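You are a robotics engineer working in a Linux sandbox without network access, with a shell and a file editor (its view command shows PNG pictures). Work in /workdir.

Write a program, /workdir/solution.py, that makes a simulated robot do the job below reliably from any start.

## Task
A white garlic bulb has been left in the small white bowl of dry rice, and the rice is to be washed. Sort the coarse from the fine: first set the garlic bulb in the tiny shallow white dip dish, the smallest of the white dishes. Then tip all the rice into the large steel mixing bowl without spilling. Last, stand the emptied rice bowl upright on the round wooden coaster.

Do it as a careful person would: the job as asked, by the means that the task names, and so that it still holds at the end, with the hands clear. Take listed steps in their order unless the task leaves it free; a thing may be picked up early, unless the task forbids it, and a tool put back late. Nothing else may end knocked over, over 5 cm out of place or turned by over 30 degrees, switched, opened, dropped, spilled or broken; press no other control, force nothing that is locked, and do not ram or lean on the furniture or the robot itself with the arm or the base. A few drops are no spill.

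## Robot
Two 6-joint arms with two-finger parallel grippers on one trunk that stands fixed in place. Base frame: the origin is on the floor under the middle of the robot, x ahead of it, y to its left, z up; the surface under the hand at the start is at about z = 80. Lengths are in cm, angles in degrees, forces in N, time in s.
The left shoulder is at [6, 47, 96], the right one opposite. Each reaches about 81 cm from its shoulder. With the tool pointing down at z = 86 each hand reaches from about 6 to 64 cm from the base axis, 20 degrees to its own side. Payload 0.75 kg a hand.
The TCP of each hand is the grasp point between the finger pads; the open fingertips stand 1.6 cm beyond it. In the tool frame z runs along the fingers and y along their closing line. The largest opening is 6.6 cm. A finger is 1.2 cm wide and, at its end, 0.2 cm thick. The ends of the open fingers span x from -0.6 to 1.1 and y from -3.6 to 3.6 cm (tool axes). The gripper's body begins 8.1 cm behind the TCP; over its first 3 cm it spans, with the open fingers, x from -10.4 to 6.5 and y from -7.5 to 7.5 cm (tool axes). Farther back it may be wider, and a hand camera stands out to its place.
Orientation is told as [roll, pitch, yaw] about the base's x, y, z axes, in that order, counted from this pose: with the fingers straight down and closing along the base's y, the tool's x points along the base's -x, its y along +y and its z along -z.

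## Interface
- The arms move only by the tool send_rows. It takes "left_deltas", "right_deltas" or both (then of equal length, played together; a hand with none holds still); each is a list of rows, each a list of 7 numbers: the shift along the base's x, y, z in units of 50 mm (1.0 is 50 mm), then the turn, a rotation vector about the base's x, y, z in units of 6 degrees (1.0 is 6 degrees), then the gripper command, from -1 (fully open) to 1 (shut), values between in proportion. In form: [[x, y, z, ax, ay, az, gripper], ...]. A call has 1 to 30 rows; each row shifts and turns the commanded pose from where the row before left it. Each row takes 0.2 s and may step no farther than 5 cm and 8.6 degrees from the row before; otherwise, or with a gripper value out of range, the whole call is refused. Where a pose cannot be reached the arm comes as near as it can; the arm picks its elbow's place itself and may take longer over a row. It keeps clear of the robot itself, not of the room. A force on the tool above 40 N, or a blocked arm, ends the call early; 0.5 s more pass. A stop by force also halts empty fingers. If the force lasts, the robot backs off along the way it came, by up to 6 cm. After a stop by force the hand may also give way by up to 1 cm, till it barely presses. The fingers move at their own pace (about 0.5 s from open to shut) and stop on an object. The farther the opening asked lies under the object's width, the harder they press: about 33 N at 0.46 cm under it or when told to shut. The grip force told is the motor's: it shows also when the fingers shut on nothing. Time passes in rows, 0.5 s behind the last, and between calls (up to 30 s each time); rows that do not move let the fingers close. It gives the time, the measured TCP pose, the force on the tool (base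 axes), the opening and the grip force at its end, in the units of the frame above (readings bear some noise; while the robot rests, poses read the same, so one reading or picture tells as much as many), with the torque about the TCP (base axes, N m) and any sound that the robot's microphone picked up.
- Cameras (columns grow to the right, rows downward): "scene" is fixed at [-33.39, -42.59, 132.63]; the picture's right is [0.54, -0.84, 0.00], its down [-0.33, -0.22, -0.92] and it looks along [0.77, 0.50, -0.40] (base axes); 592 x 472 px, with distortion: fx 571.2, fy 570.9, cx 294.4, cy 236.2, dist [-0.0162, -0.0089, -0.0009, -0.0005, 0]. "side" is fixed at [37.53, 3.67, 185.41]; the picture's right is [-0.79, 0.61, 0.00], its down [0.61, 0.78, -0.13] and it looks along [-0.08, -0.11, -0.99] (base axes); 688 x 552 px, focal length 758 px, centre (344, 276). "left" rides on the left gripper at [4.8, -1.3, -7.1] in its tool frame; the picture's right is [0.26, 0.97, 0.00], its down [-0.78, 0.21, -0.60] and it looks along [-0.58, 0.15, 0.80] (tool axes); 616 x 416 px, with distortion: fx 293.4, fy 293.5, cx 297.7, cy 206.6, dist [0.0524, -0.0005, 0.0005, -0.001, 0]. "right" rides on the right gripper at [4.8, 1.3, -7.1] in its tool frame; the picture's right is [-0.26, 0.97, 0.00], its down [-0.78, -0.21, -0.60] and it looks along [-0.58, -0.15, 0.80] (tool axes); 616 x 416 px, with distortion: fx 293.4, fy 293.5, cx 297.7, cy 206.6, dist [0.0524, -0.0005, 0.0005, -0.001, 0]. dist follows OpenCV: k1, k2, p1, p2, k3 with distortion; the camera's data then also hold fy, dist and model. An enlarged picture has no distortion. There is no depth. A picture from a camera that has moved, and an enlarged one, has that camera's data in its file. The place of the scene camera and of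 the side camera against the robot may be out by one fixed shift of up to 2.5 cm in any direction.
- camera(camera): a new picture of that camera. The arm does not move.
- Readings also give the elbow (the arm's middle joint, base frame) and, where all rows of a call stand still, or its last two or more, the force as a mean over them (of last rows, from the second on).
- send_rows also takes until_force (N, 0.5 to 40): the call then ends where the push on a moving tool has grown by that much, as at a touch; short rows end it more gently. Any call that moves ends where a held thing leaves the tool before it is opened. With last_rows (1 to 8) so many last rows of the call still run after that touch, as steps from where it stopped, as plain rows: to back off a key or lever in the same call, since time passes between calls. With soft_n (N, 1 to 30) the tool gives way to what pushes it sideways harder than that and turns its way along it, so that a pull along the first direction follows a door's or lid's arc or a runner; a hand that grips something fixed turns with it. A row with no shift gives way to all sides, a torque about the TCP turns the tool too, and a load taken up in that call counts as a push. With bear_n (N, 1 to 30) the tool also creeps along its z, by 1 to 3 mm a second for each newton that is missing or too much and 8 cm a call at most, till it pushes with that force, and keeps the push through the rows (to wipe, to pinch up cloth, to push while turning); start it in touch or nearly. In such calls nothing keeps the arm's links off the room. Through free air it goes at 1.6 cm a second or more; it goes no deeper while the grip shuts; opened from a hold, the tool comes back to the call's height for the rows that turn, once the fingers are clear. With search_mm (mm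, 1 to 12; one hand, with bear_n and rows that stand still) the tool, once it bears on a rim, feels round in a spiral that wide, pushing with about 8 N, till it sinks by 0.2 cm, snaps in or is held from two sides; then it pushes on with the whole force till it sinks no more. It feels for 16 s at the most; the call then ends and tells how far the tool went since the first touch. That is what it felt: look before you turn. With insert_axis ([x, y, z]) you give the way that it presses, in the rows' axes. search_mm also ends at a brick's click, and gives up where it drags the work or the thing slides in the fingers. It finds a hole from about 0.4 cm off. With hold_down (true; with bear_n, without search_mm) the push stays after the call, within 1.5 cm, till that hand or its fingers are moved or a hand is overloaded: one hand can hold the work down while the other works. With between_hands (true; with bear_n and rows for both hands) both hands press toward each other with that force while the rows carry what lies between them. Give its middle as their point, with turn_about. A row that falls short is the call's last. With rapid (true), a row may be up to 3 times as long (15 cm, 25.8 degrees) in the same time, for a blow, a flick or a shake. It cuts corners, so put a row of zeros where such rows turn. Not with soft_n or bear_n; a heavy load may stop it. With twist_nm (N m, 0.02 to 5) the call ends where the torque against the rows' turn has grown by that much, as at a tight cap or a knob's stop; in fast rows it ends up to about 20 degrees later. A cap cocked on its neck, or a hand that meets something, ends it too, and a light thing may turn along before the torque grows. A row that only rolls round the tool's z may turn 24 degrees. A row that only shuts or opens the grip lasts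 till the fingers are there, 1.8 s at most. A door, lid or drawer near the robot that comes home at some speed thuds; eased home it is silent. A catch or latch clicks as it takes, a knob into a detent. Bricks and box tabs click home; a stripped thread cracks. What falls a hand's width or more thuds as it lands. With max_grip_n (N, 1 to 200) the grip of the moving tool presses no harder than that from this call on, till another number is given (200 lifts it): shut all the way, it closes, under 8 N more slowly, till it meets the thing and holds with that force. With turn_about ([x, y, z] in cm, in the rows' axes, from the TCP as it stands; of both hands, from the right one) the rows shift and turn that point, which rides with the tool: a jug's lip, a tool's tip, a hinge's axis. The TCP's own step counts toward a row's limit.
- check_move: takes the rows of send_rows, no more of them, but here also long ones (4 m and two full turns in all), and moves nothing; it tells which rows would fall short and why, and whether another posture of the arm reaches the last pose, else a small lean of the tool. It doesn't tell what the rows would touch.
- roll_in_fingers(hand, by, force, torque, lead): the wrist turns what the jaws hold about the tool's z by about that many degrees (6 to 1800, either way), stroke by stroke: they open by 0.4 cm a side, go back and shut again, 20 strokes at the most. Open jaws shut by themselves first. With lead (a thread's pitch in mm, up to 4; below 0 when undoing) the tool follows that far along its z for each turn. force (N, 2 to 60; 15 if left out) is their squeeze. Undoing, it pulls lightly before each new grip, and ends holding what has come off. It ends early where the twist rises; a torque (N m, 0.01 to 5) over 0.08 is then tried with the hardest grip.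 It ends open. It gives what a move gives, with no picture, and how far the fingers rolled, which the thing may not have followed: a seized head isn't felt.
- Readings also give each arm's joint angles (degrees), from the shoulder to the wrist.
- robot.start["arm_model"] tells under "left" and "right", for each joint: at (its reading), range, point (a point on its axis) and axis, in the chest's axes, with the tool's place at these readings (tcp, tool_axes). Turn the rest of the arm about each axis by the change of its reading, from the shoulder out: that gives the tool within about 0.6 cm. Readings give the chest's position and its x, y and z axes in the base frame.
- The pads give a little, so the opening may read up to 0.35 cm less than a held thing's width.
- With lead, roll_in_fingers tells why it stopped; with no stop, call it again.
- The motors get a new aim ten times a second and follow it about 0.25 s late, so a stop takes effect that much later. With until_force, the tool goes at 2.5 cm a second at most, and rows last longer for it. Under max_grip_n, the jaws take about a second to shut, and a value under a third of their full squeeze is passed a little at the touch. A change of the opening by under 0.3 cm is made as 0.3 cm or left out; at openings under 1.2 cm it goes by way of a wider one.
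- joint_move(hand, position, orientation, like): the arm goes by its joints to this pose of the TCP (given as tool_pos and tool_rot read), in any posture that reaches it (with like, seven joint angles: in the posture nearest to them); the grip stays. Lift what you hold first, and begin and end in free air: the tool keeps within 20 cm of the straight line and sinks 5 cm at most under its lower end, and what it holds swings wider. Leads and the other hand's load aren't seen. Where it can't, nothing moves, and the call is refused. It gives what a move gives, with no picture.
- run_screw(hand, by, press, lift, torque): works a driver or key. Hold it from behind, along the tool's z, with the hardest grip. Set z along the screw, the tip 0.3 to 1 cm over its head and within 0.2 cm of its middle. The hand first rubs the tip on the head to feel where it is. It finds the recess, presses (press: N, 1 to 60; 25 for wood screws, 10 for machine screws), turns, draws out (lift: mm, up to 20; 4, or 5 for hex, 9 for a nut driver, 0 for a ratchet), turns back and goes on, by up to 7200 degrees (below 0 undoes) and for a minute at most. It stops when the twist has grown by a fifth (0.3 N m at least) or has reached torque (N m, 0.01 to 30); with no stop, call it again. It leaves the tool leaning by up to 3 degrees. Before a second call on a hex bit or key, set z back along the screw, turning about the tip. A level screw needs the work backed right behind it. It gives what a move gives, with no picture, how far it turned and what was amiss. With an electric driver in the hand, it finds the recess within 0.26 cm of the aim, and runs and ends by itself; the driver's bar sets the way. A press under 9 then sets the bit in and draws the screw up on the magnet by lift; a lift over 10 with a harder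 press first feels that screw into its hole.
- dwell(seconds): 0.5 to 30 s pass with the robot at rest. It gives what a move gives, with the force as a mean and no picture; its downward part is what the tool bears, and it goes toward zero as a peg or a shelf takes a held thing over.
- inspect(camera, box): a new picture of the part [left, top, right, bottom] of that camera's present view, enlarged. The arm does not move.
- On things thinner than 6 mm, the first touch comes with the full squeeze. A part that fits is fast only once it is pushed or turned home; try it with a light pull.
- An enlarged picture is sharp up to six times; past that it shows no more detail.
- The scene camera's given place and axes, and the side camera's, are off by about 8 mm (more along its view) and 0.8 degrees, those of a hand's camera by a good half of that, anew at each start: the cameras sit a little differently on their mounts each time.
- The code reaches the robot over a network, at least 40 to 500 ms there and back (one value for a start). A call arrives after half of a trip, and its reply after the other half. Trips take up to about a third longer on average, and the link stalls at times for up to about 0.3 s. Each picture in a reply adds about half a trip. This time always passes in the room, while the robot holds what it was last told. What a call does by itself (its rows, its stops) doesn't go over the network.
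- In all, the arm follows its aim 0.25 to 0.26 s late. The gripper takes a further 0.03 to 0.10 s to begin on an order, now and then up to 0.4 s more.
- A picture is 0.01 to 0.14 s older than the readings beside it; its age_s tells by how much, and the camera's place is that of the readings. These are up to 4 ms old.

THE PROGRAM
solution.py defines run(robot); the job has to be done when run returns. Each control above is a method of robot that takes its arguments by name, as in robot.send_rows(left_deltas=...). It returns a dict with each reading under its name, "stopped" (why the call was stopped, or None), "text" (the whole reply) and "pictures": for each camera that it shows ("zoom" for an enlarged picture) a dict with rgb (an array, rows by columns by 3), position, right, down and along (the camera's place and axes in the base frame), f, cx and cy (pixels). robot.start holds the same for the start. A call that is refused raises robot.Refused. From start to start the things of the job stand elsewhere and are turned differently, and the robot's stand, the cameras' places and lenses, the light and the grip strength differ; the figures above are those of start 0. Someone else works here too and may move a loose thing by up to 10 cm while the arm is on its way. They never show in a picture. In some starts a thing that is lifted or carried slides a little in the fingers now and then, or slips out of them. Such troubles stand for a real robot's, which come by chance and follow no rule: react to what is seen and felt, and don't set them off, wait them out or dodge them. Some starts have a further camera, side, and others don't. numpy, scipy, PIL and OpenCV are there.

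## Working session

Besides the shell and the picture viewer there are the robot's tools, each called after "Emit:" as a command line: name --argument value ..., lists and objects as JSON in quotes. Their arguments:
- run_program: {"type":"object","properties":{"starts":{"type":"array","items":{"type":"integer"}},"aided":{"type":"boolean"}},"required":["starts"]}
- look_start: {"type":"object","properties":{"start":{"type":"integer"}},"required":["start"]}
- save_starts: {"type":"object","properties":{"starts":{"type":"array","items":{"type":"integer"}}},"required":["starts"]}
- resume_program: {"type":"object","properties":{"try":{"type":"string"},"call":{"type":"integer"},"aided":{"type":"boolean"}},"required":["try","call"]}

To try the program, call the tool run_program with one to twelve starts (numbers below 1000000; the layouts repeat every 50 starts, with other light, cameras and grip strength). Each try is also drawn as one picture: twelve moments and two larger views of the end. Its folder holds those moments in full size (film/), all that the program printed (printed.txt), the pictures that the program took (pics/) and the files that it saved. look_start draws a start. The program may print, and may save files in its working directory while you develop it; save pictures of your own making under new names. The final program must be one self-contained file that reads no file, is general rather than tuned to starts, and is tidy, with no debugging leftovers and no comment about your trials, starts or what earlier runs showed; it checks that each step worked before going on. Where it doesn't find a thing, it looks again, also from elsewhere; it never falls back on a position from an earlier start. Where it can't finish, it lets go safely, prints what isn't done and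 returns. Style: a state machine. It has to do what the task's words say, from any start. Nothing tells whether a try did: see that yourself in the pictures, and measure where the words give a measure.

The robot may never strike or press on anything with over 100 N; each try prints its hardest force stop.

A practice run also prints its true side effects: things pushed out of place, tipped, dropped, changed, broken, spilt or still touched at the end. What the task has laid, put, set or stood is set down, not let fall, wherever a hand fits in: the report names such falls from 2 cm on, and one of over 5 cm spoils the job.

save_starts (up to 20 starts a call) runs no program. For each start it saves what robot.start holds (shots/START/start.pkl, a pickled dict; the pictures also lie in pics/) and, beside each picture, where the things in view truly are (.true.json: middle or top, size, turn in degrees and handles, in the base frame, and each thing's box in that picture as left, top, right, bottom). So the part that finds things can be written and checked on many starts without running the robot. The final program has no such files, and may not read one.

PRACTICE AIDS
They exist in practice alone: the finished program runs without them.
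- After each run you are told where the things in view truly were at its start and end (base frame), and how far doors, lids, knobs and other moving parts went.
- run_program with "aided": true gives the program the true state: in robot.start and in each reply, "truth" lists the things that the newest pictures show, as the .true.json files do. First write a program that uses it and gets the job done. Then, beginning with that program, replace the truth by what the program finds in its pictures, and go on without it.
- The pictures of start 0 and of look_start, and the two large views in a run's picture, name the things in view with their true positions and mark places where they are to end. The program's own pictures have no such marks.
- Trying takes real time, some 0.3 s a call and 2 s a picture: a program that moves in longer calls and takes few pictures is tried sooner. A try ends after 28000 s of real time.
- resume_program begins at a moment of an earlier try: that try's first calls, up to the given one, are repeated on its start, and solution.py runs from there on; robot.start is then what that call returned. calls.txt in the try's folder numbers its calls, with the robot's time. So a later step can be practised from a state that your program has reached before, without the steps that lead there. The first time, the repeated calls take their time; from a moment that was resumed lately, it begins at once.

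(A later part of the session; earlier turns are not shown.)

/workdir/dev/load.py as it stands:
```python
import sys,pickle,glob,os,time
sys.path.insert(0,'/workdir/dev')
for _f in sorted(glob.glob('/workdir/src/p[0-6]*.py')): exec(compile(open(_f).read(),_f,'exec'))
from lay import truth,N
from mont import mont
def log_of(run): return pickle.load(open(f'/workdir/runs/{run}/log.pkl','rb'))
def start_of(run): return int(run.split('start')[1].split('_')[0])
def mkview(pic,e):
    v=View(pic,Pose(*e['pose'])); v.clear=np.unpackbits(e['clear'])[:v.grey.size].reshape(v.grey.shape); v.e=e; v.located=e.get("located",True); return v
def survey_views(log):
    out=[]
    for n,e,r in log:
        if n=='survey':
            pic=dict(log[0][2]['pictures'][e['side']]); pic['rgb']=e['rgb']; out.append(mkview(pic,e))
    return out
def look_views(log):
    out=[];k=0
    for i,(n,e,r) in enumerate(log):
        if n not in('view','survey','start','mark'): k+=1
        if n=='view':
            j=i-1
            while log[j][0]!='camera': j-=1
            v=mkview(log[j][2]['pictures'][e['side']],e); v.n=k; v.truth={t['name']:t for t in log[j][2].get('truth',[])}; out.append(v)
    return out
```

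Emit:
run_program --starts '[16,12,14,22,6,9,26,32,46,44,23,39]' --aided true

```text
start 16: the program ran to its end; ended at 269 s after 122 calls; force stops 0; side effects: none; picture: runs/017_start16/film.png
truly, at the start (base frame, cm): garlic bulb middle [40.0, -27.0, 83.3], turned -90.0 degrees; dip dish middle [27.1, -10.3, 81.5], turned -101.0 degrees; small rice bowl middle [40.0, -27.0, 82.8], turned -90.0 degrees; steel mixing bowl middle [33.8, 10.9, 86.2], turned -85.0 degrees; round wooden coaster middle [47.0, -15.0, 80.7], turned -90.0 degrees; bamboo chopping board middle [40.4, 59.5, 80.9], turned -90.0 degrees; leek middle [51.1, 53.6, 82.9], turned -90.0 degrees; induction plate heat dial middle [56.3, -41.0, 83.7], turned to 210.0 degrees (shut 210.0, open 0.0)
truly, at the end (base frame, cm): garlic bulb middle [27.0, -10.5, 83.4], turned 171.0 degrees; dip dish middle [27.1, -10.3, 81.5], turned -101.0 degrees; small rice bowl middle [47.6, -14.8, 84.2], turned -34.0 degrees; steel mixing bowl middle [33.8, 10.9, 86.2], turned -85.0 degrees; round wooden coaster middle [47.0, -15.0, 80.7], turned -90.0 degrees; bamboo chopping board middle [40.4, 59.5, 80.9], turned -90.0 degrees; leek middle [51.1, 53.6, 82.9], turned -90.0 degrees; induction plate heat dial middle [56.3, -41.0, 83.7], turned to 210.0 degrees (shut 210.0, open 0.0); dial middle [55.0, -66.0, 84.8], turned to 0.0 degrees (shut 0.0, open 355.0); ginger root middle [53.5, -58.0, 81.1], turned -10.0 degrees; glass wok lid middle [34.8, 78.0, 83.9], turned -90.0 degrees
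truly, parts that move: induction plate heat dial turns from 210 (shut) to 0 (open) degrees: 210 at the start, 210 to 210 on the way, 210 at the end; kitchen scale tare button slides from 0 (shut) to 2 (open) mm: -0 at the start, -0 to -0 on the way, -0 at the end; top drawer slides from 0 (shut) to 475 (open) mm: 0 at the start, 0 to 0 on the way, 0 at the end; second drawer slides from 0 (shut) to 475 (open) mm: 0 at the start, 0 to 0 on the way, 0 at the end; dial turns from 0 (shut) to 355 (open) degrees: 0 at the start, 0 to 0 on the way, 0 at the end
The rice bowl has slid in the fingers; taking it anew.
Done.

start 12: the program ran to its end; ended at 295 s after 130 calls; force stops 0; side effects: none; picture: runs/017_start12/film.png
truly, at the start (base frame, cm): garlic bulb middle [40.0, -22.0, 83.3], turned -90.0 degrees; dip dish middle [27.9, -10.3, 81.5], turned 96.0 degrees; small rice bowl middle [40.0, -22.0, 82.8], turned -90.0 degrees; steel mixing bowl middle [36.4, 19.4, 86.2], turned -179.0 degrees; round wooden coaster middle [47.0, -10.0, 80.7], turned -90.0 degrees; leek middle [51.1, 58.6, 82.9], turned -90.0 degrees; bamboo chopping board middle [40.4, 64.5, 80.9], turned -90.0 degrees
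truly, at the end (base frame, cm): garlic bulb middle [27.9, -10.3, 83.4], turned -74.0 degrees; dip dish middle [27.9, -10.3, 81.5], turned 96.0 degrees; small rice bowl middle [46.7, -9.9, 84.2], turned -92.0 degrees; steel mixing bowl middle [36.4, 19.4, 86.2], turned -179.0 degrees; round wooden coaster middle [47.0, -10.0, 80.7], turned -90.0 degrees; bamboo chopping board middle [40.4, 64.5, 80.9], turned -90.0 degrees; leek middle [51.1, 58.6, 82.9], turned -90.0 degrees; dial middle [55.0, -61.0, 84.8], turned to 0.0 degrees (shut 0.0, open 355.0); ginger root middle [53.5, -53.0, 81.1], turned -10.0 degrees; pepper mill's head middle [65.0, -65.0, 94.7], turned to 0.0 degrees (shut 0.0, open 360.0); kitchen timer middle [55.0, -61.0, 81.7], turned -100.0 degrees
truly, parts that move: induction plate heat dial turns from 210 (shut) to 0 (open) degrees: 210 at the start, 210 to 210 on the way, 210 at the end; dial turns from 0 (shut) to 355 (open) degrees: 0 at the start, 0 to 0 on the way, 0 at the end; pepper mill's head turns from 0 (shut) to 360 (open) degrees: 0 at the start, 0 to 0 on the way, 0 at the end; kitchen scale tare button slides from 0 (shut) to 2 (open) mm: -0 at the start, -0 to -0 on the way, -0 at the end; top drawer slides from 0 (shut) to 475 (open) mm: 0 at the start, 0 to 0 on the way, 0 at the end; second drawer slides from 0 (shut) to 475 (open) mm: 0 at the start, 0 to 0 on the way, 0 at the end; left pan cupboard door turns from 0 (shut) to 108 (open) degrees: 0 at the start, 0 to 0 on the way, 0 at the end
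Done.

start 14: the program ran to its end; ended at 288 s after 129 calls; force stops 0; side effects: none; picture: runs/017_start14/film.png
truly, at the start (base frame, cm): garlic bulb middle [40.0, -22.0, 83.3], turned -90.0 degrees; dip dish middle [33.5, -5.8, 81.5], turned 42.0 degrees; small rice bowl middle [40.0, -22.0, 82.8], turned -90.0 degrees; steel mixing bowl middle [36.4, 21.0, 86.2], turned -89.0 degrees; round wooden coaster middle [47.0, -10.0, 80.7], turned -90.0 degrees; scrap of leek skin middle [24.0, 62.3, 80.1], turned -85.0 degrees; leek middle [51.1, 58.6, 82.9], turned -90.0 degrees; bamboo chopping board middle [40.4, 64.5, 80.9], turned -90.0 degrees
truly, at the end (base frame, cm): garlic bulb middle [33.6, -6.2, 83.4], turned -73.0 degrees; dip dish middle [33.5, -5.8, 81.5], turned 42.0 degrees; small rice bowl middle [47.1, -9.5, 84.2], turned -76.0 degrees; steel mixing bowl middle [36.4, 21.0, 86.2], turned -89.0 degrees; round wooden coaster middle [47.0, -10.0, 80.7], turned -90.0 degrees; bamboo chopping board middle [40.4, 64.5, 80.9], turned -90.0 degrees; leek middle [51.1, 58.6, 82.9], turned -90.0 degrees; dial middle [55.0, -61.0, 84.8], turned to 0.0 degrees (shut 0.0, open 355.0); ginger root middle [53.5, -53.0, 81.1], turned -10.0 degrees; pepper mill's head middle [65.0, -65.0, 94.7], turned to 0.0 degrees (shut 0.0, open 360.0); kitchen timer middle [55.0, -61.0, 81.7], turned -100.0 degrees
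truly, parts that move: induction plate heat dial turns from 210 (shut) to 0 (open) degrees: 210 at the start, 210 to 210 on the way, 210 at the end; pepper mill's head turns from 0 (shut) to 360 (open) degrees: 0 at the start, 0 to 0 on the way, 0 at the end; kitchen scale tare button slides from 0 (shut) to 2 (open) mm: -0 at the start, -0 to -0 on the way, -0 at the end; top drawer slides from 0 (shut) to 475 (open) mm: 0 at the start, 0 to 0 on the way, 0 at the end; second drawer slides from 0 (shut) to 475 (open) mm: 0 at the start, 0 to 0 on the way, 0 at the end; dial turns from 0 (shut) to 355 (open) degrees: 0 at the start, 0 to 0 on the way, 0 at the end
Done.

start 22: the program ran to its end; ended at 212 s after 95 calls; force stops 0; side effects: none; picture: runs/017_start22/film.png
truly, at the start (base frame, cm): garlic bulb middle [40.0, -22.0, 83.3], turned -90.0 degrees; dip dish middle [29.0, -4.9, 81.5], turned 12.0 degrees; small rice bowl middle [40.0, -22.0, 82.8], turned -90.0 degrees; steel mixing bowl middle [38.0, 16.0, 86.2], turned -90.0 degrees; round wooden coaster middle [47.0, -10.0, 80.7], turned -90.0 degrees; scrap of leek skin middle [24.0, 62.3, 80.1], turned -85.0 degrees; leek middle [51.1, 58.6, 82.9], turned -90.0 degrees; bamboo chopping board middle [40.4, 64.5, 80.9], turned -90.0 degrees
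truly, at the end (base frame, cm): garlic bulb middle [29.2, -5.0, 83.4], turned -147.0 degrees; dip dish middle [29.0, -4.9, 81.5], turned 12.0 degrees; small rice bowl middle [46.9, -9.9, 84.2], turned -79.0 degrees; steel mixing bowl middle [38.0, 16.0, 86.2], turned -90.0 degrees; round wooden coaster middle [47.0, -10.0, 80.7], turned -90.0 degrees; bamboo chopping board middle [40.4, 64.5, 80.9], turned -90.0 degrees; leek middle [51.1, 58.6, 82.9], turned -90.0 degrees; dial middle [55.0, -61.0, 84.8], turned to 0.0 degrees (shut 0.0, open 355.0); ginger root middle [53.5, -53.0, 81.1], turned -10.0 degrees; pepper mill's head middle [65.0, -65.0, 94.7], turned to 0.0 degrees (shut 0.0, open 360.0); kitchen timer middle [55.0, -61.0, 81.7], turned -100.0 degrees
truly, parts that move: induction plate heat dial turns from 210 (shut) to 0 (open) degrees: 210 at the start, 210 to 210 on the way, 210 at the end; dial turns from 0 (shut) to 355 (open) degrees: 0 at the start, 0 to 0 on the way, 0 at the end; pepper mill's head turns from 0 (shut) to 360 (open) degrees: 0 at the start, 0 to 0 on the way, 0 at the end; kitchen scale tare button slides from 0 (shut) to 2 (open) mm: -0 at the start, -0 to -0 on the way, -0 at the end; top drawer slides from 0 (shut) to 475 (open) mm: 0 at the start, 0 to 0 on the way, 0 at the end
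Done.

start 6: the program ran to its end; ended at 447 s after 195 calls; force stops 0; side effects: none; picture: runs/017_start6/film.png
truly, at the start (base frame, cm): garlic bulb middle [45.0, -17.0, 83.3], turned -90.0 degrees; dip dish middle [32.4, -4.8, 81.5], turned 163.0 degrees; small rice bowl middle [45.0, -17.0, 82.8], turned -90.0 degrees; steel mixing bowl middle [41.4, 25.3, 86.2], turned 90.0 degrees; round wooden coaster middle [48.1, -1.9, 80.7], turned 175.0 degrees
truly, at the end (base frame, cm): garlic bulb middle [32.6, -4.5, 83.4], turned -63.0 degrees; dip dish middle [32.4, -4.8, 81.5], turned 163.0 degrees; small rice bowl middle [48.2, -1.8, 84.2], turned 23.0 degrees; steel mixing bowl middle [41.4, 25.3, 86.2], turned 90.0 degrees; round wooden coaster middle [48.1, -1.9, 80.7], turned 175.0 degrees; bamboo chopping board middle [45.4, 69.5, 80.9], turned -90.0 degrees; leek middle [56.1, 63.6, 82.9], turned -90.0 degrees; dial middle [60.0, -56.0, 84.8], turned to 0.0 degrees (shut 0.0, open 355.0)
truly, parts that move: induction plate heat dial turns from 210 (shut) to 0 (open) degrees: 210 at the start, 210 to 210 on the way, 210 at the end; kitchen scale tare button slides from 0 (shut) to 2 (open) mm: -0 at the start, -0 to -0 on the way, -0 at the end; top drawer slides from 0 (shut) to 475 (open) mm: 0 at the start, 0 to 0 on the way, 0 at the end; left pan cupboard door turns from 0 (shut) to 108 (open) degrees: 0 at the start, 0 to 0 on the way, 0 at the end; second drawer slides from 0 (shut) to 475 (open) mm: 0 at the start, 0 to 0 on the way, 0 at the end; dial turns from 0 (shut) to 355 (open) degrees: 0 at the start, 0 to 0 on the way, 0 at the end
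Done.

start 9: the program ran to its end; ended at 207 s after 94 calls; force stops 0; side effects: none; picture: runs/017_start9/film.png
truly, at the start (base frame, cm): garlic bulb middle [45.0, -17.0, 83.3], turned -90.0 degrees; dip dish middle [36.4, -3.0, 81.5], turned -144.0 degrees; small rice bowl middle [45.0, -17.0, 82.8], turned -90.0 degrees; steel mixing bowl middle [43.0, 21.0, 86.2], turned -90.0 degrees; round wooden coaster middle [52.0, -5.0, 80.7], turned -90.0 degrees; scrap of leek skin middle [29.0, 67.3, 80.1], turned -85.0 degrees
truly, at the end (base frame, cm): garlic bulb middle [36.7, -3.0, 83.4], turned -86.0 degrees; dip dish middle [36.4, -3.0, 81.5], turned -145.0 degrees; small rice bowl middle [51.9, -4.9, 84.2], turned -67.0 degrees; steel mixing bowl middle [43.0, 21.0, 86.2], turned -90.0 degrees; round wooden coaster middle [52.0, -5.0, 80.7], turned -90.0 degrees; bamboo chopping board middle [45.4, 69.5, 80.9], turned -90.0 degrees; leek middle [56.1, 63.6, 82.9], turned -90.0 degrees; dial middle [60.0, -56.0, 84.8], turned to 0.0 degrees (shut 0.0, open 355.0)
truly, parts that move: induction plate heat dial turns from 210 (shut) to 0 (open) degrees: 210 at the start, 210 to 210 on the way, 210 at the end; kitchen scale tare button slides from 0 (shut) to 2 (open) mm: -0 at the start, -0 to -0 on the way, -0 at the end; top drawer slides from 0 (shut) to 475 (open) mm: 0 at the start, 0 to 0 on the way, 0 at the end; left pan cupboard door turns from 0 (shut) to 108 (open) degrees: 0 at the start, 0 to 0 on the way, 0 at the end; second drawer slides from 0 (shut) to 475 (open) mm: 0 at the start, 0 to 0 on the way, 0 at the end; dial turns from 0 (shut) to 355 (open) degrees: 0 at the start, 0 to 0 on the way, 0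 at the end
Done.

start 26: the program ran to its end; ended at 209 s after 93 calls; force stops 0; side effects: none; picture: runs/017_start26/film.png
truly, at the start (base frame, cm): garlic bulb middle [45.0, -17.0, 83.3], turned -90.0 degrees; dip dish middle [37.0, -3.8, 81.5], turned 21.0 degrees; small rice bowl middle [45.0, -17.0, 82.8], turned -90.0 degrees; steel mixing bowl middle [41.2, 24.2, 86.2], turned -90.0 degrees; round wooden coaster middle [52.0, -5.0, 80.7], turned -90.0 degrees; scrap of leek skin middle [29.0, 67.3, 80.1], turned -85.0 degrees
truly, at the end (base frame, cm): garlic bulb middle [37.3, -3.5, 83.4], turned -73.0 degrees; dip dish middle [36.9, -3.7, 81.5], turned 21.0 degrees; small rice bowl middle [52.4, -4.2, 84.2], turned -68.0 degrees; steel mixing bowl middle [41.2, 24.2, 86.2], turned -90.0 degrees; round wooden coaster middle [52.0, -5.0, 80.7], turned -90.0 degrees; bamboo chopping board middle [45.4, 69.5, 80.9], turned -90.0 degrees; leek middle [56.1, 63.6, 82.9], turned -90.0 degrees; dial middle [60.0, -56.0, 84.8], turned to 0.0 degrees (shut 0.0, open 355.0)
truly, parts that move: induction plate heat dial turns from 210 (shut) to 0 (open) degrees: 210 at the start, 210 to 210 on the way, 210 at the end; kitchen scale tare button slides from 0 (shut) to 2 (open) mm: -0 at the start, -0 to -0 on the way, -0 at the end; top drawer slides from 0 (shut) to 475 (open) mm: 0 at the start, 0 to 0 on the way, 0 at the end; left pan cupboard door turns from 0 (shut) to 108 (open) degrees: 0 at the start, 0 to 0 on the way, 0 at the end; second drawer slides from 0 (shut) to 475 (open) mm: 0 at the start, 0 to 0 on the way, 0 at the end; dial turns from 0 (shut) to 355 (open) degrees: 0 at the start, 0 to 0 on the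 way, 0 at the end
Done.

start 32: the program ran to its end; ended at 216 s after 93 calls; force stops 0; side effects: none; picture: runs/017_start32/film.png
truly, at the start (base frame, cm): garlic bulb middle [40.0, -22.0, 83.3], turned -90.0 degrees; dip dish middle [26.8, -11.0, 81.5], turned -174.0 degrees; small rice bowl middle [40.0, -22.0, 82.8], turned -90.0 degrees; steel mixing bowl middle [35.4, 20.0, 86.2], turned -9.0 degrees; round wooden coaster middle [41.6, -2.3, 80.7], turned -3.0 degrees; scrap of leek skin middle [24.0, 62.3, 80.1], turned -85.0 degrees; leek middle [51.1, 58.6, 82.9], turned -90.0 degrees; bamboo chopping board middle [40.4, 64.5, 80.9], turned -90.0 degrees
truly, at the end (base frame, cm): garlic bulb middle [27.2, -10.9, 83.4], turned -64.0 degrees; dip dish middle [26.8, -11.0, 81.5], turned -175.0 degrees; small rice bowl middle [41.8, -1.9, 84.2], turned -115.0 degrees; steel mixing bowl middle [35.4, 20.0, 86.2], turned -9.0 degrees; round wooden coaster middle [41.6, -2.3, 80.7], turned -3.0 degrees; bamboo chopping board middle [40.4, 64.5, 80.9], turned -90.0 degrees; leek middle [51.1, 58.6, 82.9], turned -90.0 degrees; dial middle [55.0, -61.0, 84.8], turned to 0.0 degrees (shut 0.0, open 355.0); ginger root middle [53.5, -53.0, 81.1], turned -10.0 degrees; pepper mill's head middle [65.0, -65.0, 94.7], turned to 0.0 degrees (shut 0.0, open 360.0); kitchen timer middle [55.0, -61.0, 81.7], turned -100.0 degrees; induction plate heat dial middle [56.4, -36.0, 83.7], turned to 210.0 degrees (shut 210.0, open 0.0)
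truly, parts that move: induction plate heat dial turns from 210 (shut) to 0 (open) degrees: 210 at the start, 210 to 210 on the way, 210 at the end; dial turns from 0 (shut) to 355 (open) degrees: 0 at the start, 0 to 0 on the way, 0 at the end; pepper mill's head turns from 0 (shut) to 360 (open) degrees: 0 at the start, 0 to 0 on the way, 0 at the end; kitchen scale tare button slides from 0 (shut) to 2 (open) mm: -0 at the start, -0 to -0 on the way, -0 at the end; top drawer slides from 0 (shut) to 475 (open) mm: 0 at the start, 0 to 0 on the way, 0 at the end
Done.

start 46: the program ran to its end; ended at 364 s after 134 calls; force stops 0; side effects: none; picture: runs/017_start46/film.png
truly, at the start (base frame, cm): garlic bulb middle [40.0, -12.0, 83.3], turned -90.0 degrees; dip dish middle [32.9, 3.8, 81.5], turned -28.0 degrees; small rice bowl middle [40.0, -12.0, 82.8], turned -90.0 degrees; steel mixing bowl middle [38.0, 26.0, 86.2], turned -90.0 degrees; round wooden coaster middle [47.0, 0.0, 80.7], turned -90.0 degrees; dial middle [55.0, -51.0, 84.8], turned to 0.0 degrees (shut 0.0, open 355.0); pepper mill's head middle [65.0, -55.0, 94.7], turned to 0.0 degrees (shut 0.0, open 360.0); ginger root middle [53.5, -43.0, 81.1], turned -10.0 degrees; kitchen timer middle [55.0, -51.0, 81.7], turned -100.0 degrees; small sauce bowl middle [54.5, -62.0, 82.5], turned -120.0 degrees
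truly, at the end (base frame, cm): garlic bulb middle [33.1, 4.2, 83.4], turned -82.0 degrees; dip dish middle [32.9, 3.8, 81.5], turned -28.0 degrees; small rice bowl middle [47.4, -0.4, 84.2], turned -66.0 degrees; steel mixing bowl middle [38.0, 26.0, 86.2], turned -90.0 degrees; round wooden coaster middle [47.0, 0.0, 80.7], turned -90.0 degrees; dial middle [55.0, -51.0, 84.8], turned to 0.0 degrees (shut 0.0, open 355.0); pepper mill's head middle [65.0, -55.0, 94.7], turned to 0.0 degrees (shut 0.0, open 360.0); leek middle [51.1, 68.6, 82.9], turned -90.0 degrees; kitchen timer middle [55.0, -51.0, 81.7], turned -100.0 degrees; ginger root middle [53.5, -43.0, 81.1], turned -10.0 degrees; bamboo chopping board middle [40.4, 74.5, 80.9], turned -90.0 degrees; small sauce bowl middle [54.5, -62.0, 82.5], turned -120.0 degrees
truly, parts that move: dial turns from 0 (shut) to 355 (open) degrees: 0 at the start, 0 to 0 on the way, 0 at the end; pepper mill's head turns from 0 (shut) to 360 (open) degrees: 0 at the start, 0 to 0 on the way, 0 at the end; induction plate heat dial turns from 210 (shut) to 0 (open) degrees: 210 at the start, 210 to 210 on the way, 210 at the end; kitchen scale tare button slides from 0 (shut) to 2 (open) mm: -0 at the start, -0 to -0 on the way, -0 at the end; top drawer slides from 0 (shut) to 475 (open) mm: 0 at the start, 0 to 0 on the way, 0 at the end; left pan cupboard door turns from 0 (shut) to 108 (open) degrees: 0 at the start, 0 to 0 on the way, 0 at the end
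Done.

start 44: the program ran to its end; ended at 314 s after 130 calls; force stops 0; side effects: none; picture: runs/017_start44/film.png
truly, at the start (base frame, cm): garlic bulb middle [40.0, -17.0, 83.3], turned -90.0 degrees; dip dish middle [28.2, -0.4, 81.5], turned -164.0 degrees; small rice bowl middle [40.0, -17.0, 82.8], turned -90.0 degrees; steel mixing bowl middle [38.0, 21.0, 86.2], turned -90.0 degrees; round wooden coaster middle [47.0, -5.0, 80.7], turned -90.0 degrees; leek middle [51.1, 63.6, 82.9], turned -90.0 degrees; scrap of leek skin middle [24.0, 67.3, 80.1], turned -85.0 degrees; bamboo chopping board middle [40.4, 69.5, 80.9], turned -90.0 degrees; induction plate heat dial middle [56.4, -31.0, 83.7], turned to 210.0 degrees (shut 210.0, open 0.0)
truly, at the end (base frame, cm): garlic bulb middle [28.6, 0.0, 83.4], turned -112.0 degrees; dip dish middle [28.2, -0.4, 81.5], turned -164.0 degrees; small rice bowl middle [47.1, -5.2, 84.2], turned -91.0 degrees; steel mixing bowl middle [38.0, 21.0, 86.2], turned -90.0 degrees; round wooden coaster middle [47.0, -5.0, 80.7], turned -90.0 degrees; dial middle [55.0, -56.0, 84.8], turned to 0.0 degrees (shut 0.0, open 355.0); leek middle [51.1, 63.6, 82.9], turned -90.0 degrees; pepper mill's head middle [65.0, -60.0, 94.7], turned to 0.0 degrees (shut 0.0, open 360.0); bamboo chopping board middle [40.4, 69.5, 80.9], turned -90.0 degrees; ginger root middle [53.5, -48.0, 81.1], turned -10.0 degrees; kitchen timer middle [55.0, -56.0, 81.7], turned -100.0 degrees
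truly, parts that move: induction plate heat dial turns from 210 (shut) to 0 (open) degrees: 210 at the start, 210 to 210 on the way, 210 at the end; dial turns from 0 (shut) to 355 (open) degrees: 0 at the start, 0 to 0 on the way, 0 at the end; pepper mill's head turns from 0 (shut) to 360 (open) degrees: 0 at the start, 0 to 0 on the way, 0 at the end; kitchen scale tare button slides from 0 (shut) to 2 (open) mm: -0 at the start, -0 to -0 on the way, -0 at the end; top drawer slides from 0 (shut) to 475 (open) mm: 0 at the start, 0 to 0 on the way, 0 at the end; left pan cupboard door turns from 0 (shut) to 108 (open) degrees: 0 at the start, 0 to 0 on the way, 0 at the end; second drawer slides from 0 (shut) to 475 (open) mm: 0 at the start, 0 to 0 on the way, 0 at the end
Done.

start 23: the program ran to its end; ended at 282 s after 123 calls; force stops 0; side effects: none; picture: runs/017_start23/film.png
truly, at the start (base frame, cm): garlic bulb middle [40.0, -22.0, 83.3], turned -90.0 degrees; dip dish middle [29.6, -6.0, 81.5], turned -169.0 degrees; small rice bowl middle [40.0, -22.0, 82.8], turned -90.0 degrees; steel mixing bowl middle [37.1, 22.0, 86.2], turned 178.0 degrees; round wooden coaster middle [47.0, -10.0, 80.7], turned -90.0 degrees; scrap of leek skin middle [24.0, 62.3, 80.1], turned -85.0 degrees; leek middle [51.1, 58.6, 82.9], turned -90.0 degrees; bamboo chopping board middle [40.4, 64.5, 80.9], turned -90.0 degrees
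truly, at the end (base frame, cm): garlic bulb middle [30.1, -5.7, 83.4], turned -69.0 degrees; dip dish middle [29.6, -6.0, 81.5], turned -169.0 degrees; small rice bowl middle [47.6, -10.1, 84.2], turned -104.0 degrees; steel mixing bowl middle [37.1, 22.0, 86.2], turned 178.0 degrees; round wooden coaster middle [47.0, -10.0, 80.7], turned -90.0 degrees; bamboo chopping board middle [40.4, 64.5, 80.9], turned -90.0 degrees; leek middle [51.1, 58.6, 82.9], turned -90.0 degrees; dial middle [55.0, -61.0, 84.8], turned to 0.0 degrees (shut 0.0, open 355.0); ginger root middle [53.5, -53.0, 81.1], turned -10.0 degrees; pepper mill's head middle [65.0, -65.0, 94.7], turned to 0.0 degrees (shut 0.0, open 360.0); induction plate heat dial middle [56.4, -36.0, 83.7], turned to 210.0 degrees (shut 210.0, open 0.0); kitchen timer middle [55.0, -61.0, 81.7], turned -100.0 degrees
truly, parts that move: induction plate heat dial turns from 210 (shut) to 0 (open) degrees: 210 at the start, 210 to 210 on the way, 210 at the end; pepper mill's head turns from 0 (shut) to 360 (open) degrees: 0 at the start, 0 to 0 on the way, 0 at the end; kitchen scale tare button slides from 0 (shut) to 2 (open) mm: -0 at the start, -0 to -0 on the way, -0 at the end; top drawer slides from 0 (shut) to 475 (open) mm: 0 at the start, 0 to 0 on the way, 0 at the end; dial turns from 0 (shut) to 355 (open) degrees: 0 at the start, 0 to 0 on the way, 0 at the end; left pan cupboard door turns from 0 (shut) to 108 (open) degrees: 0 at the start, 0 to 0 on the way, 0 at the end
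The rice bowl has slid in the fingers; taking it anew.
Done.

start 39: the program ran to its end; ended at 280 s after 127 calls; force stops 0; side effects: something was spilt; picture: runs/017_start39/film.png
truly, at the start (base frame, cm): garlic bulb middle [40.0, -17.0, 83.3], turned -90.0 degrees; dip dish middle [27.6, -5.4, 81.5], turned -79.0 degrees; small rice bowl middle [40.0, -17.0, 82.8], turned -90.0 degrees; steel mixing bowl middle [38.0, 21.0, 86.2], turned -90.0 degrees; round wooden coaster middle [47.0, -5.0, 80.7], turned -90.0 degrees; tomato middle [55.2, 3.8, 82.6]; tomato middle [55.6, 13.7, 82.6]; induction plate heat dial middle [56.4, -31.0, 83.7], turned to 210.0 degrees (shut 210.0, open 0.0)
truly, at the end (base frame, cm): garlic bulb middle [28.0, -5.2, 83.4], turned -65.0 degrees; dip dish middle [27.6, -5.4, 81.5], turned -79.0 degrees; small rice bowl middle [46.9, -4.6, 84.2], turned -69.0 degrees; steel mixing bowl middle [38.0, 21.0, 86.2], turned -90.0 degrees; round wooden coaster middle [47.0, -5.0, 80.7], turned -90.0 degrees; dial middle [55.0, -56.0, 84.8], turned to 0.0 degrees (shut 0.0, open 355.0); leek middle [51.1, 63.6, 82.9], turned -90.0 degrees; bamboo chopping board middle [40.4, 69.5, 80.9], turned -90.0 degrees; pepper mill's head middle [65.0, -60.0, 94.7], turned to 0.0 degrees (shut 0.0, open 360.0); ginger root middle [53.5, -48.0, 81.1], turned -10.0 degrees; kitchen timer middle [55.0, -56.0, 81.7], turned -100.0 degrees
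truly, parts that move: induction plate heat dial turns from 210 (shut) to 0 (open) degrees: 210 at the start, 210 to 210 on the way, 210 at the end; dial turns from 0 (shut) to 355 (open) degrees: 0 at the start, 0 to 0 on the way, 0 at the end; pepper mill's head turns from 0 (shut) to 360 (open) degrees: 0 at the start, 0 to 0 on the way, 0 at the end; kitchen scale tare button slides from 0 (shut) to 2 (open) mm: -0 at the start, -0 to -0 on the way, -0 at the end; top drawer slides from 0 (shut) to 475 (open) mm: 0 at the start, 0 to 0 on the way, 0 at the end
The rice bowl has slid in the fingers; taking it anew.
Done.
```

```bash
cd /workdir && cat runs/017_start39/notes.txt | sed 's/ shift.*//' | cut -c1-190 | sed -n '/STATE take_bowl/,$p'
```

```text
STATE take_bowl
     plan_grip 4.23 right lean -45.00 [ 34.67 -16.54  85.03]
  #50 101.20 r 3 [38.42, -19.12, 100.79] [-3.0, -0.7, 36.7] F [13.3, 12.5, 4.2] w 3.21 0.10 
  #51 107.40 r 28 [32.0, -29.44, 97.63] [-16.4, -41.1, 98.0] F [11.9, 2.2, 0.1] w 3.21 0.00 
  #52 look r True tool [ 32.82 -29.2   98.22]
  #53 110.60 r 11 [31.93, -23.01, 89.83] [-8.8, -42.3, 95.3] F [-8.5, -5.9, 3.4] w 3.21 0.10 
  #54 look r True tool [ 32.82 -22.9   90.28]
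  #55 114.20 r 13 [33.3, -18.84, 86.33] [-10.9, -42.6, 96.8] F [-7.7, -6.8, 4.2] w 3.21 0.20 
  #56 116.60 r 9 [33.86, -16.7, 84.46] [-11.6, -43.2, 97.3] F [-7.3, -6.5, 4.9] w 3.21 0.00 
  #57 118.10 r 3 [33.9, -16.6, 84.53] [-11.5, -43.1, 97.3] F [-6.3, -4.5, 2.4] w 1.32 0.40 
  #58 119.50 r 3 [33.9, -16.6, 84.53] [-11.2, -43.0, 97.1] F [-7.7, -5.9, 3.9] w 0.52 33.30 
       truth b[39.9, -17.3, 83.0] t3 f79.7
  #59 122.30 r 11 [33.8, -16.5, 87.73] [-11.3, -43.2, 97.0] F [0.4, 1.0, -11.9] w 0.50 32.70 
       truth b[39.7, -17.1, 86.0] t3 f82.8
     measure_grip -0.07
  #60 look r True tool [ 34.72 -16.54  88.12]
  #61 126.50 r 15 [30.77, -18.79, 100.81] [-12.1, -45.1, 98.6] F [1.0, 2.8, -9.3] w 0.41 32.40 
       truth b[36.7, -17.8, 98.2] t10 f94.2
     measure_grip 0.79
  #62 look r True tool [ 31.51 -18.49 101.45]
STATE put_back
  #63 129.10 r 7 [33.78, -16.27, 99.55] [-14.5, -36.3, 98.2] F [-9.4, -9.0, -4.0] w 0.41 32.70 
       truth b[39.7, -15.9, 97.0] t1 f94.0
  #64 132.70 r 15 [33.7, -17.12, 88.56] [-14.7, -34.9, 97.7] F [1.4, 0.7, 4.1] w 0.41 33.00 
       truth b[39.9, -17.3, 85.9] t2 f82.8
     measure_grip 0.82
  #65 look r True tool [ 34.47 -17.04  88.95]
  #66 135.20 r 6 [33.92, -16.8, 87.23] [-15.7, -36.1, 98.1] F [3.0, 0.1, 3.9] w 0.41 32.70 
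       truth b[40.2, -17.0, 84.6] t2 f81.5
  #67 137.00 r 6 [33.96, -16.51, 86.63] [-15.9, -36.8, 98.7] F [1.1, 0.0, 2.0] w 0.41 32.70 
       truth b[40.3, -16.7, 83.9] t2 f80.9
  #68 138.80 r 6 [33.83, -16.52, 86.22] [-15.9, -36.9, 98.6] F [3.2, 0.0, 3.3] w 0.41 33.10 
       truth b[40.1, -16.8, 83.5] t2 f80.5
  #69 140.60 r 6 [33.8, -16.51, 85.75] [-15.9, -36.9, 98.7] F [2.2, -0.6, 4.2] w 0.41 32.80 
       truth b[40.1, -16.7, 83.1] t2 f80.0
  #70 142.30 r 5 [33.83, -16.43, 85.61] [-16.2, -37.0, 99.1] F [-1.1, 0.4, 5.6] w 0.41 33.20 
  #71 144.10 r 6 [33.94, -16.32, 85.54] [-16.8, -37.4, 99.5] F [-1.7, -1.5, 10.5] w 0.39 33.10 
  #72 145.70 r 5 [33.89, -16.29, 85.51] [-17.0, -37.2, 99.7] F [0.8, 0.3, 4.7] w 0.39 32.50 
     set_down [0.   0.2  0.04]
  #73 147.10 r 3 [33.89, -16.29, 85.46] [-17.1, -37.1, 99.9] F [1.5, 1.7, 2.4] w 3.19 0.10 
       truth b[40.8, -16.2, 82.8] t0 f80.0
  #74 149.70 r 10 [33.2, -18.57, 89.24] [-18.6, -37.7, 101.2] F [10.0, 8.6, -4.8] w 3.19 0.10 
  #75 152.30 r 10 [30.75, -25.29, 97.14] [-18.5, -38.6, 101.4] F [10.5, 6.5, -2.2] w 3.19 0.10 
  #76 153.80 r 3 [30.71, -25.33, 97.1] [-18.4, -38.5, 101.4] F [7.2, 4.9, -2.9] w 6.59 0.00 
STATE review
  #77 159.40 r 25 [25.08, -6.42, 99.55] [4.4, 1.8, 62.8] F [-7.9, -16.8, -6.2] w 6.59 0.10 
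  #78 look r True tool [25.01 -5.77 99.83]
     sight dip dish [27.85 -4.98 80.  ]
     garlic_in dip dish [28.2 -4.7 80. ]
  #79 162.40 r 9 [38.5, -18.54, 101.09] [-2.1, -0.9, 37.3] F [10.5, 11.4, 3.1] w 6.59 0.00 
  #80 look r True tool [ 38.54 -17.85 101.23]
     sight rice bowl [ 41.07 -15.71  80.  ]
     rice_area rice bowl 31.84
STATE take_bowl
     plan_grip 4.23 right lean -45.00 [ 35.49 -15.71  85.03]
  #81 165.20 r 3 [38.5, -18.56, 101.11] [-2.1, -1.0, 37.1] F [6.1, 5.3, -1.0] w 3.19 0.00 
  #82 171.40 r 28 [32.67, -28.77, 97.35] [-15.8, -40.9, 97.4] F [12.0, 2.8, -0.3] w 3.19 0.10 
  #83 look r True tool [ 33.47 -28.54  97.94]
  #84 174.70 r 11 [32.72, -22.22, 89.71] [-8.8, -42.2, 95.3] F [-7.8, -5.3, 3.3] w 3.19 0.00 
  #85 look r True tool [ 33.63 -22.13  90.16]
  #86 178.30 r 13 [34.17, -17.95, 86.32] [-10.8, -42.6, 97.0] F [-7.2, -6.4, 3.1] w 3.19 0.10 
  #87 180.80 r 9 [34.56, -15.89, 84.47] [-11.6, -42.8, 97.1] F [-6.8, -5.9, 5.1] w 3.19 0.10 
  #88 182.00 r 3 [34.62, -15.79, 84.54] [-12.1, -42.9, 97.4] F [-2.8, -4.1, 5.1] w 1.30 0.40 
  #89 183.40 r 3 [34.59, -15.79, 84.51] [-11.8, -42.8, 97.2] F [-6.0, -6.0, 4.2] w 0.34 32.90 
       truth b[40.6, -16.5, 83.0] t4 f79.7
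  #90 186.20 r 11 [34.69, -15.54, 87.68] [-11.3, -43.5, 97.0] F [-1.4, 1.0, -11.3] w 0.34 33.10 
       truth b[40.7, -16.1, 86.1] t3 f82.8
     measure_grip 0.05
  #91 look r True tool [ 35.63 -15.54  88.08]
  #92 190.60 r 15 [31.67, -18.16, 100.64] [-11.9, -44.8, 98.3] F [1.3, 1.6, -9.4] w 0.34 33.10 
       truth b[37.4, -18.2, 99.4] t6 f95.8
     measure_grip 0.05
  #93 look r True tool [ 32.4  -17.86 101.25]
STATE pour
  #94 197.90 r 30 [27.07, 21.02, 103.65] [66.5, -48.8, 20.9] F [-5.8, -15.0, -0.9] w 0.29 33.10 
       truth b[30.8, 21.9, 99.4] t56 f91.0
  #95 199.10 r 3 [27.07, 21.04, 103.69] [66.7, -48.8, 20.8] F [-3.8, -12.9, 0.6] w 0.29 32.80 
  #96 200.70 r 5 [27.9, 20.62, 103.85] [67.3, -49.0, 20.7] F [6.6, 15.6, -7.2] w 0.29 32.80 
       truth b[31.7, 21.6, 99.7] t57 f91.2
  #97 206.20 l 24 [39.73, 41.66, 111.75] [-6.2, -24.4, -106.6] F [-10.8, 0.6, -5.8] w 6.59 0.00 
  #98 look l True tool [ 39.48  41.72 111.33]
     sight steel bowl [38.  21.6 80. ]
  #99 212.30 r 25 [32.42, 16.18, 106.64] [105.0, -22.7, -4.9] F [0.7, 2.2, 2.8] w 0.29 32.70 
       truth b[34.4, 19.2, 102.6] t95 f94.2
  #100 217.30 r 22 [36.76, 12.81, 110.09] [121.8, 2.7, -9.7] F [0.5, 0.2, 3.4] w 0.28 33.00 
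       truth b[37.5, 16.9, 107.4] t124 f99.3
  #102 224.40 r 22 [27.87, 20.38, 104.49] [67.2, -49.5, 21.6] F [-9.1, -21.1, -1.9] w 0.27 33.60 
       truth b[31.7, 21.7, 100.4] t59 f91.9
  #103 look l True tool [ 39.47  41.6  111.42]
     rice_area steel bowl 56.55
  #104 230.30 l 24 [30.04, 50.26, 116.36] [-4.5, -1.5, 0.4] F [8.9, 0.1, 6.0] w 6.59 0.00 
STATE stand_bowl
  #105 235.20 r 21 [38.26, -8.81, 100.72] [-13.0, -43.2, 108.1] F [13.9, 10.6, -3.1] w 0.25 33.10 
       truth b[43.9, -7.2, 99.2] t15 f94.7
     measure_grip 0.26
  #106 look r True tool [ 38.98  -8.48 101.43]
  #107 238.80 r 12 [42.88, -16.2, 92.72] [-15.8, -40.3, 80.0] F [1.8, 0.8, 4.1] w 0.25 32.70 
       truth b[48.7, -18.1, 91.1] t11 f86.8
     measure_grip 0.30
  #108 look r True tool [ 43.62 -16.29  93.16]
     sight coaster [47.19 -4.65 80.  ]
  #109 243.50 r 16 [40.78, -5.19, 89.57] [-10.6, -34.1, 104.5] F [-12.3, -11.6, -1.8] w 0.25 33.30 
       truth b[46.5, -4.2, 87.7] t5 f84.3
     measure_grip 0.30
  #110 look r True tool [41.45 -4.87 90.14]
  #111 246.20 r 7 [41.0, -5.72, 88.2] [-10.0, -32.1, 103.4] F [3.5, 1.1, 3.8] w 0.25 32.80 
       truth b[46.6, -4.9, 86.3] t3 f83.0
  #112 248.00 r 6 [40.94, -5.78, 87.33] [-10.2, -31.8, 103.8] F [3.1, 0.9, 5.0] w 0.25 33.30 
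       truth b[46.6, -4.9, 85.4] t3 f82.2
  #113 249.80 r 6 [40.99, -5.75, 86.87] [-10.3, -32.0, 103.3] F [3.0, 1.8, 3.8] w 0.25 32.80 
       truth b[46.7, -5.0, 84.9] t3 f81.8
  #114 251.40 r 5 [40.96, -5.73, 86.47] [-10.3, -32.0, 103.4] F [3.3, 1.9, 3.5] w 0.25 33.20 
       truth b[46.7, -4.9, 84.5] t3 f81.4
  #115 253.10 r 5 [40.97, -5.72, 86.24] [-10.6, -32.0, 103.9] F [-5.3, -4.3, 4.2] w 0.25 32.90 
  #116 254.90 r 6 [40.98, -5.66, 86.16] [-10.7, -32.0, 103.9] F [-3.7, -2.6, 7.9] w 0.25 32.70 
  #117 256.70 r 6 [41.03, -5.62, 86.12] [-11.1, -32.2, 104.3] F [0.9, 0.7, 9.9] w 0.25 33.20 
  #118 258.50 r 5 [41.05, -5.65, 86.1] [-11.3, -32.1, 104.5] F [1.6, 2.4, 3.4] w 0.25 33.20 
     set_down [ 0.07  0.09 -0.11]
  #119 259.90 r 3 [41.09, -5.68, 86.1] [-11.1, -32.3, 104.1] F [2.9, 3.3, 4.9] w 3.25 0.10 
       truth b[46.9, -4.6, 84.2] t0 f81.4
  #120 262.30 r 9 [40.95, -7.83, 89.44] [-11.7, -32.6, 104.3] F [13.1, 10.7, -4.9] w 3.25 0.00 
  #121 264.80 r 9 [40.25, -13.09, 96.75] [-11.4, -32.2, 104.4] F [12.4, 9.5, -2.4] w 3.25 0.10 
  #122 266.20 r 3 [40.21, -13.14, 96.76] [-11.3, -32.3, 104.2] F [13.2, 10.6, -1.9] w 6.59 0.00 
STATE review
  #123 271.20 r 22 [25.81, -7.19, 99.97] [2.0, 2.3, 61.1] F [-8.8, -16.2, -6.1] w 6.59 0.10 
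  #124 look r True tool [ 25.76  -6.54 100.21]
     sight dip dish [27.85 -4.97 80.  ]
     garlic_in dip dish [28.2 -4.7 80. ]
  #125 274.70 r 12 [43.21, -9.53, 100.68] [-3.0, -13.8, 42.0] F [-13.2, -13.5, -4.0] w 6.59 0.10 
  #126 look r True tool [ 43.28  -8.99 100.9 ]
     sight rice bowl [47.07 -4.18 81.4 ]
     rice_area rice bowl 0.23
STATE finish
  #127 280.40 r 23 [29.7, -50.78, 116.75] [-1.7, -1.8, -5.9] F [10.2, -0.1, 7.0] w 6.59 0.00 
cpu 20.92
```

View /workdir/runs/017_start39/film.png

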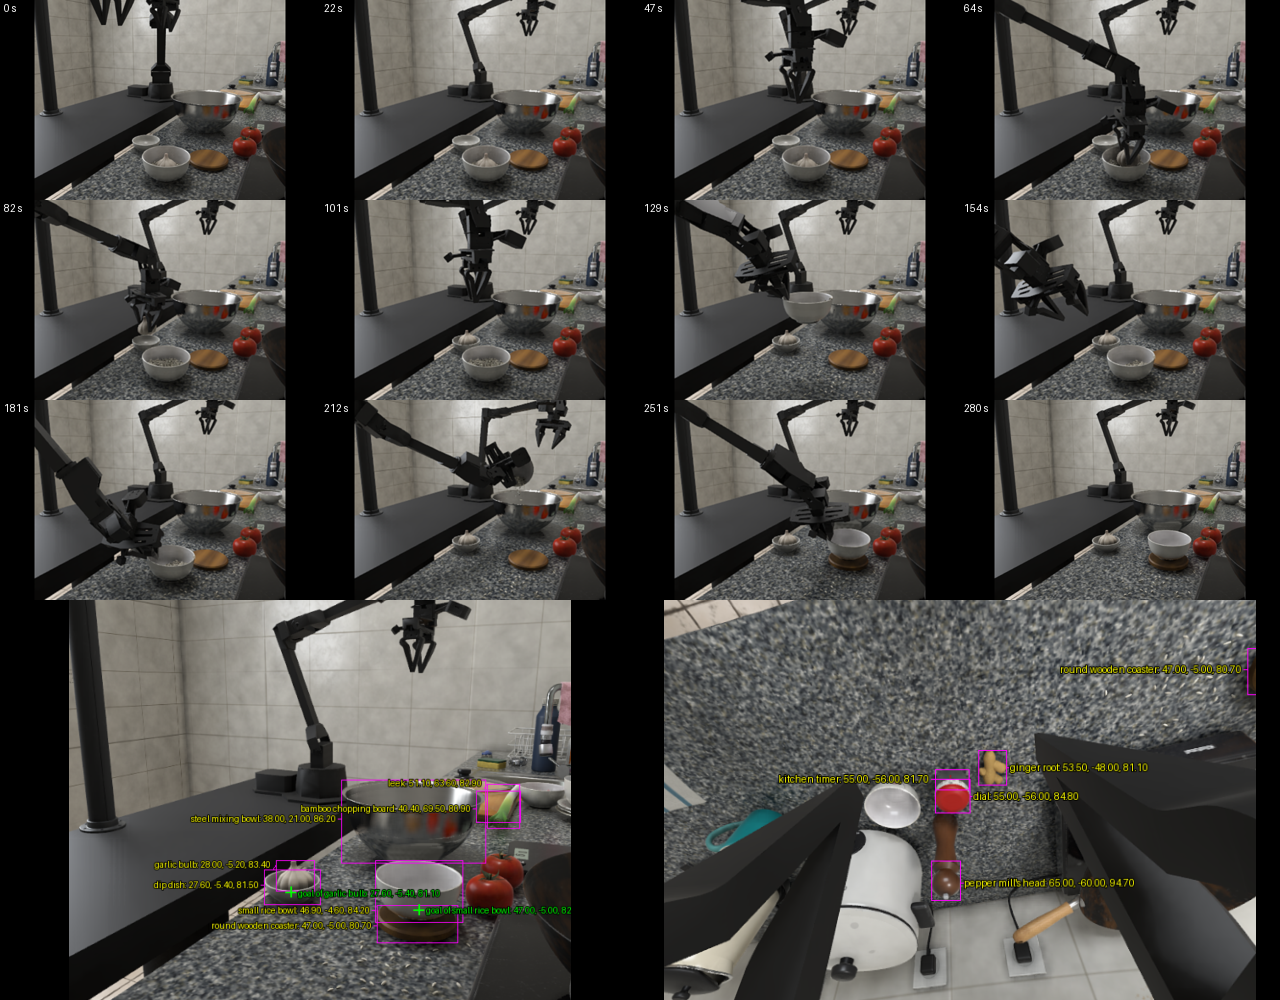

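```bash
cd /workdir && ls runs/017_start39/ runs/017_start39/pics runs/017_start39/film; cat dev/t_v.py; cat runs/017_start39/notes.txt | sed 's/ shift.*//' | cut -c1-190 | sed -n '/STATE take_garlic/,/STATE take_bowl/p'
```

```text
runs/017_start39/:
calls.txt
film
film.png
log.pkl
notes.txt
pics
printed.txt
solution.py

runs/017_start39/film:
00_0s.png
01_22s.png
02_47s.png
03_64s.png
04_82s.png
05_101s.png
06_129s.png
07_154s.png
08_181s.png
09_212s.png
10_251s.png
11_280s.png

runs/017_start39/pics:
000_left.json
000_left.png
000_right.json
000_right.png
000_scene.json
000_scene.png
000_side.json
000_side.png
005_right.json
005_right.png
008_right.json
008_right.png
010_right.json
010_right.png
014_left.json
014_left.png
017_left.json
017_left.png
019_left.json
019_left.png
023_right.json
023_right.png
026_right.json
026_right.png
028_right.json
028_right.png
031_right.json
031_right.png
046_right.json
046_right.png
048_right.json
048_right.png
051_right.json
051_right.png
061_right.json
061_right.png
063_right.json
063_right.png
068_right.json
068_right.png
070_right.json
070_right.png
078_right.json
078_right.png
080_right.json
080_right.png
084_right.json
084_right.png
100_right.json
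100_right.png
103_right.json
103_right.png
107_right.json
107_right.png
109_right.json
109_right.png
116_right.json
116_right.png
119_right.json
119_right.png
125_left.json
125_left.png
132_left.json
132_left.png
135_right.json
135_right.png
138_right.json
138_right.png
140_right.json
140_right.png
156_right.json
156_right.png
158_right.json
158_right.png
from load import *
run=sys.argv[1]; V=look_views(log_of(run)); want=[int(a) for a in sys.argv[2:]]
ims=[];lab=[]
for v in V:
    if v.n in want:
        im=v.rgb[...,::-1].astype(np.uint8).copy(); cs,_=cv2.findContours(1-v.clear,cv2.RETR_LIST,cv2.CHAIN_APPROX_NONE); cv2.drawContours(im,cs,-1,(0,0,255),1)
        ims.append(im); lab.append(f"{v.n} {v.e['side'][0]} {v.located}")
mont(ims,'/tmp/m.png',3,0.7,lab)
STATE take_garlic
  #21 49.40 r 6 [40.41, -17.07, 96.49] [-2.7, 1.0, 35.6] F [-11.6, -10.0, -3.8] w 6.59 0.10 
  #22 look r True tool [ 40.49 -16.43  96.6 ]
  #23 52.50 r 10 [40.41, -16.94, 88.91] [-2.3, 0.9, 35.3] F [2.2, 2.2, 5.8] w 6.59 0.10 
  #24 look r True tool [ 40.49 -16.34  89.04]
  #25 55.30 r 9 [40.34, -16.77, 85.77] [-2.5, 1.4, 35.7] F [-4.9, -4.5, 1.0] w 6.59 0.00 
  #26 57.80 r 9 [40.49, -16.87, 84.02] [-2.6, 1.1, 35.9] F [2.9, 4.3, 5.4] w 6.59 0.00 
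       truth g[40.4, -16.7, 83.7] t4 f80.8
  #27 60.00 r 5 [40.52, -16.97, 83.84] [-2.6, 0.9, 36.2] F [-2.5, -2.3, 2.7] w 5.39 16.10 
  #28 62.40 r 9 [40.64, -16.99, 87.24] [-2.4, 0.4, 36.1] F [-1.2, -0.3, -9.1] w 5.35 15.30 
       truth g[40.5, -16.7, 87.0] t7 f84.0
  #29 64.20 r 6 [40.33, -16.66, 85.93] [-2.5, 1.1, 36.0] F [1.4, 0.7, 3.6] w 5.35 14.80 
       truth g[40.2, -16.4, 85.7] t7 f82.7
  #30 66.20 r 7 [40.45, -16.84, 85.11] [-2.6, 1.2, 35.7] F [2.2, 2.5, 4.5] w 5.36 14.30 
       truth g[40.3, -16.6, 84.9] t7 f81.9
  #31 67.60 r 3 [40.49, -16.93, 85.08] [-2.4, 1.3, 35.7] F [-0.1, 1.2, 4.3] w 6.16 0.00 
       truth g[40.2, -16.8, 84.2] t11 f81.0
  #32 69.50 r 6 [40.49, -17.01, 84.36] [-2.5, 0.7, 36.0] F [2.1, 1.4, 4.7] w 6.16 0.00 
  #33 71.50 r 5 [40.43, -16.98, 84.29] [-2.4, 0.8, 36.0] F [-3.8, -3.1, 2.2] w 5.42 12.60 
  #34 74.70 r 13 [40.54, -16.77, 91.03] [-2.2, 0.6, 35.8] F [-1.3, -0.5, -8.2] w 5.39 15.50 
       truth g[40.3, -16.6, 90.9] t11 f87.7
STATE put_garlic
  #35 look r True tool [ 40.62 -16.17  91.17]
  #36 79.10 r 17 [26.02, -5.23, 91.53] [-2.2, 2.0, 55.7] F [-6.1, -16.4, -2.5] w 5.39 15.70 
       truth g[25.6, -5.1, 91.4] t9 f88.3
  #37 look r True tool [25.94 -4.65 91.71]
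     sight dip dish [27.83 -4.99 80.  ]
  #38 81.90 r 9 [27.99, -5.3, 87.85] [-2.6, 1.4, 55.6] F [-1.0, 0.6, 5.4] w 5.39 16.10 
       truth g[27.7, -5.2, 87.8] t10 f84.6
  #39 look r True tool [27.96 -4.74 88.01]
  #40 84.40 r 8 [28.21, -5.19, 85.03] [-2.6, 0.7, 55.7] F [0.8, 3.3, 5.7] w 5.39 16.30 
       truth g[27.9, -5.1, 84.9] t11 f81.7
  #41 86.50 r 7 [27.96, -5.28, 83.81] [-2.8, 0.8, 56.2] F [2.8, 3.3, 5.3] w 5.33 14.60 
       truth g[27.7, -5.1, 83.7] t11 f80.5
  #42 87.90 r 3 [27.96, -5.27, 83.77] [-2.8, 0.7, 56.2] F [1.5, 2.5, 5.0] w 5.95 0.30 
       truth g[28.0, -5.2, 83.4] t0 f80.8
  #43 90.10 r 8 [28.03, -5.03, 86.94] [-2.7, 0.5, 56.0] F [1.3, -0.6, -8.5] w 5.94 0.10 
  #44 92.50 r 9 [27.8, -5.29, 96.96] [-2.8, 0.5, 56.0] F [-0.1, -1.0, -8.9] w 5.94 0.10 
  #45 94.00 r 3 [27.77, -5.3, 97.14] [-2.8, 0.6, 56.2] F [-0.8, -2.4, -8.6] w 6.59 0.00 
STATE review
  #46 95.80 r 6 [26.89, -7.78, 101.0] [-2.4, 1.1, 58.3] F [8.8, 16.9, 1.9] w 6.59 0.10 
  #47 look r True tool [ 26.81  -7.17 101.18]
     sight dip dish [27.85 -4.97 80.  ]
     garlic_in dip dish [28.2 -4.7 80. ]
  #48 98.60 r 9 [38.44, -19.07, 100.77] [-2.9, -0.5, 37.1] F [13.4, 12.1, 3.6] w 6.59 0.10 
  #49 look r True tool [ 38.51 -18.4  100.9 ]
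     sight rice bowl [ 40.25 -16.54  80.  ]
     rice_area rice bowl 31.95
STATE take_bowl
```

```bash
cd /workdir/runs/017_start39/pics && python3 -c "
import cv2,numpy as np
n=['061_right','063_right','080_right','084_right','100_right','103_right','119_right','125_left','132_left','135_right','156_right','158_right']
ims=[cv2.putText(cv2.imread(x+'.png'),x,(5,20),0,0.7,(0,255,255),2) for x in n]
cv2.imwrite('/tmp/m.png',np.vstack([np.hstack(ims[i:i+3]) for i in range(0,12,3)]))"
```

```text
(no output)
```

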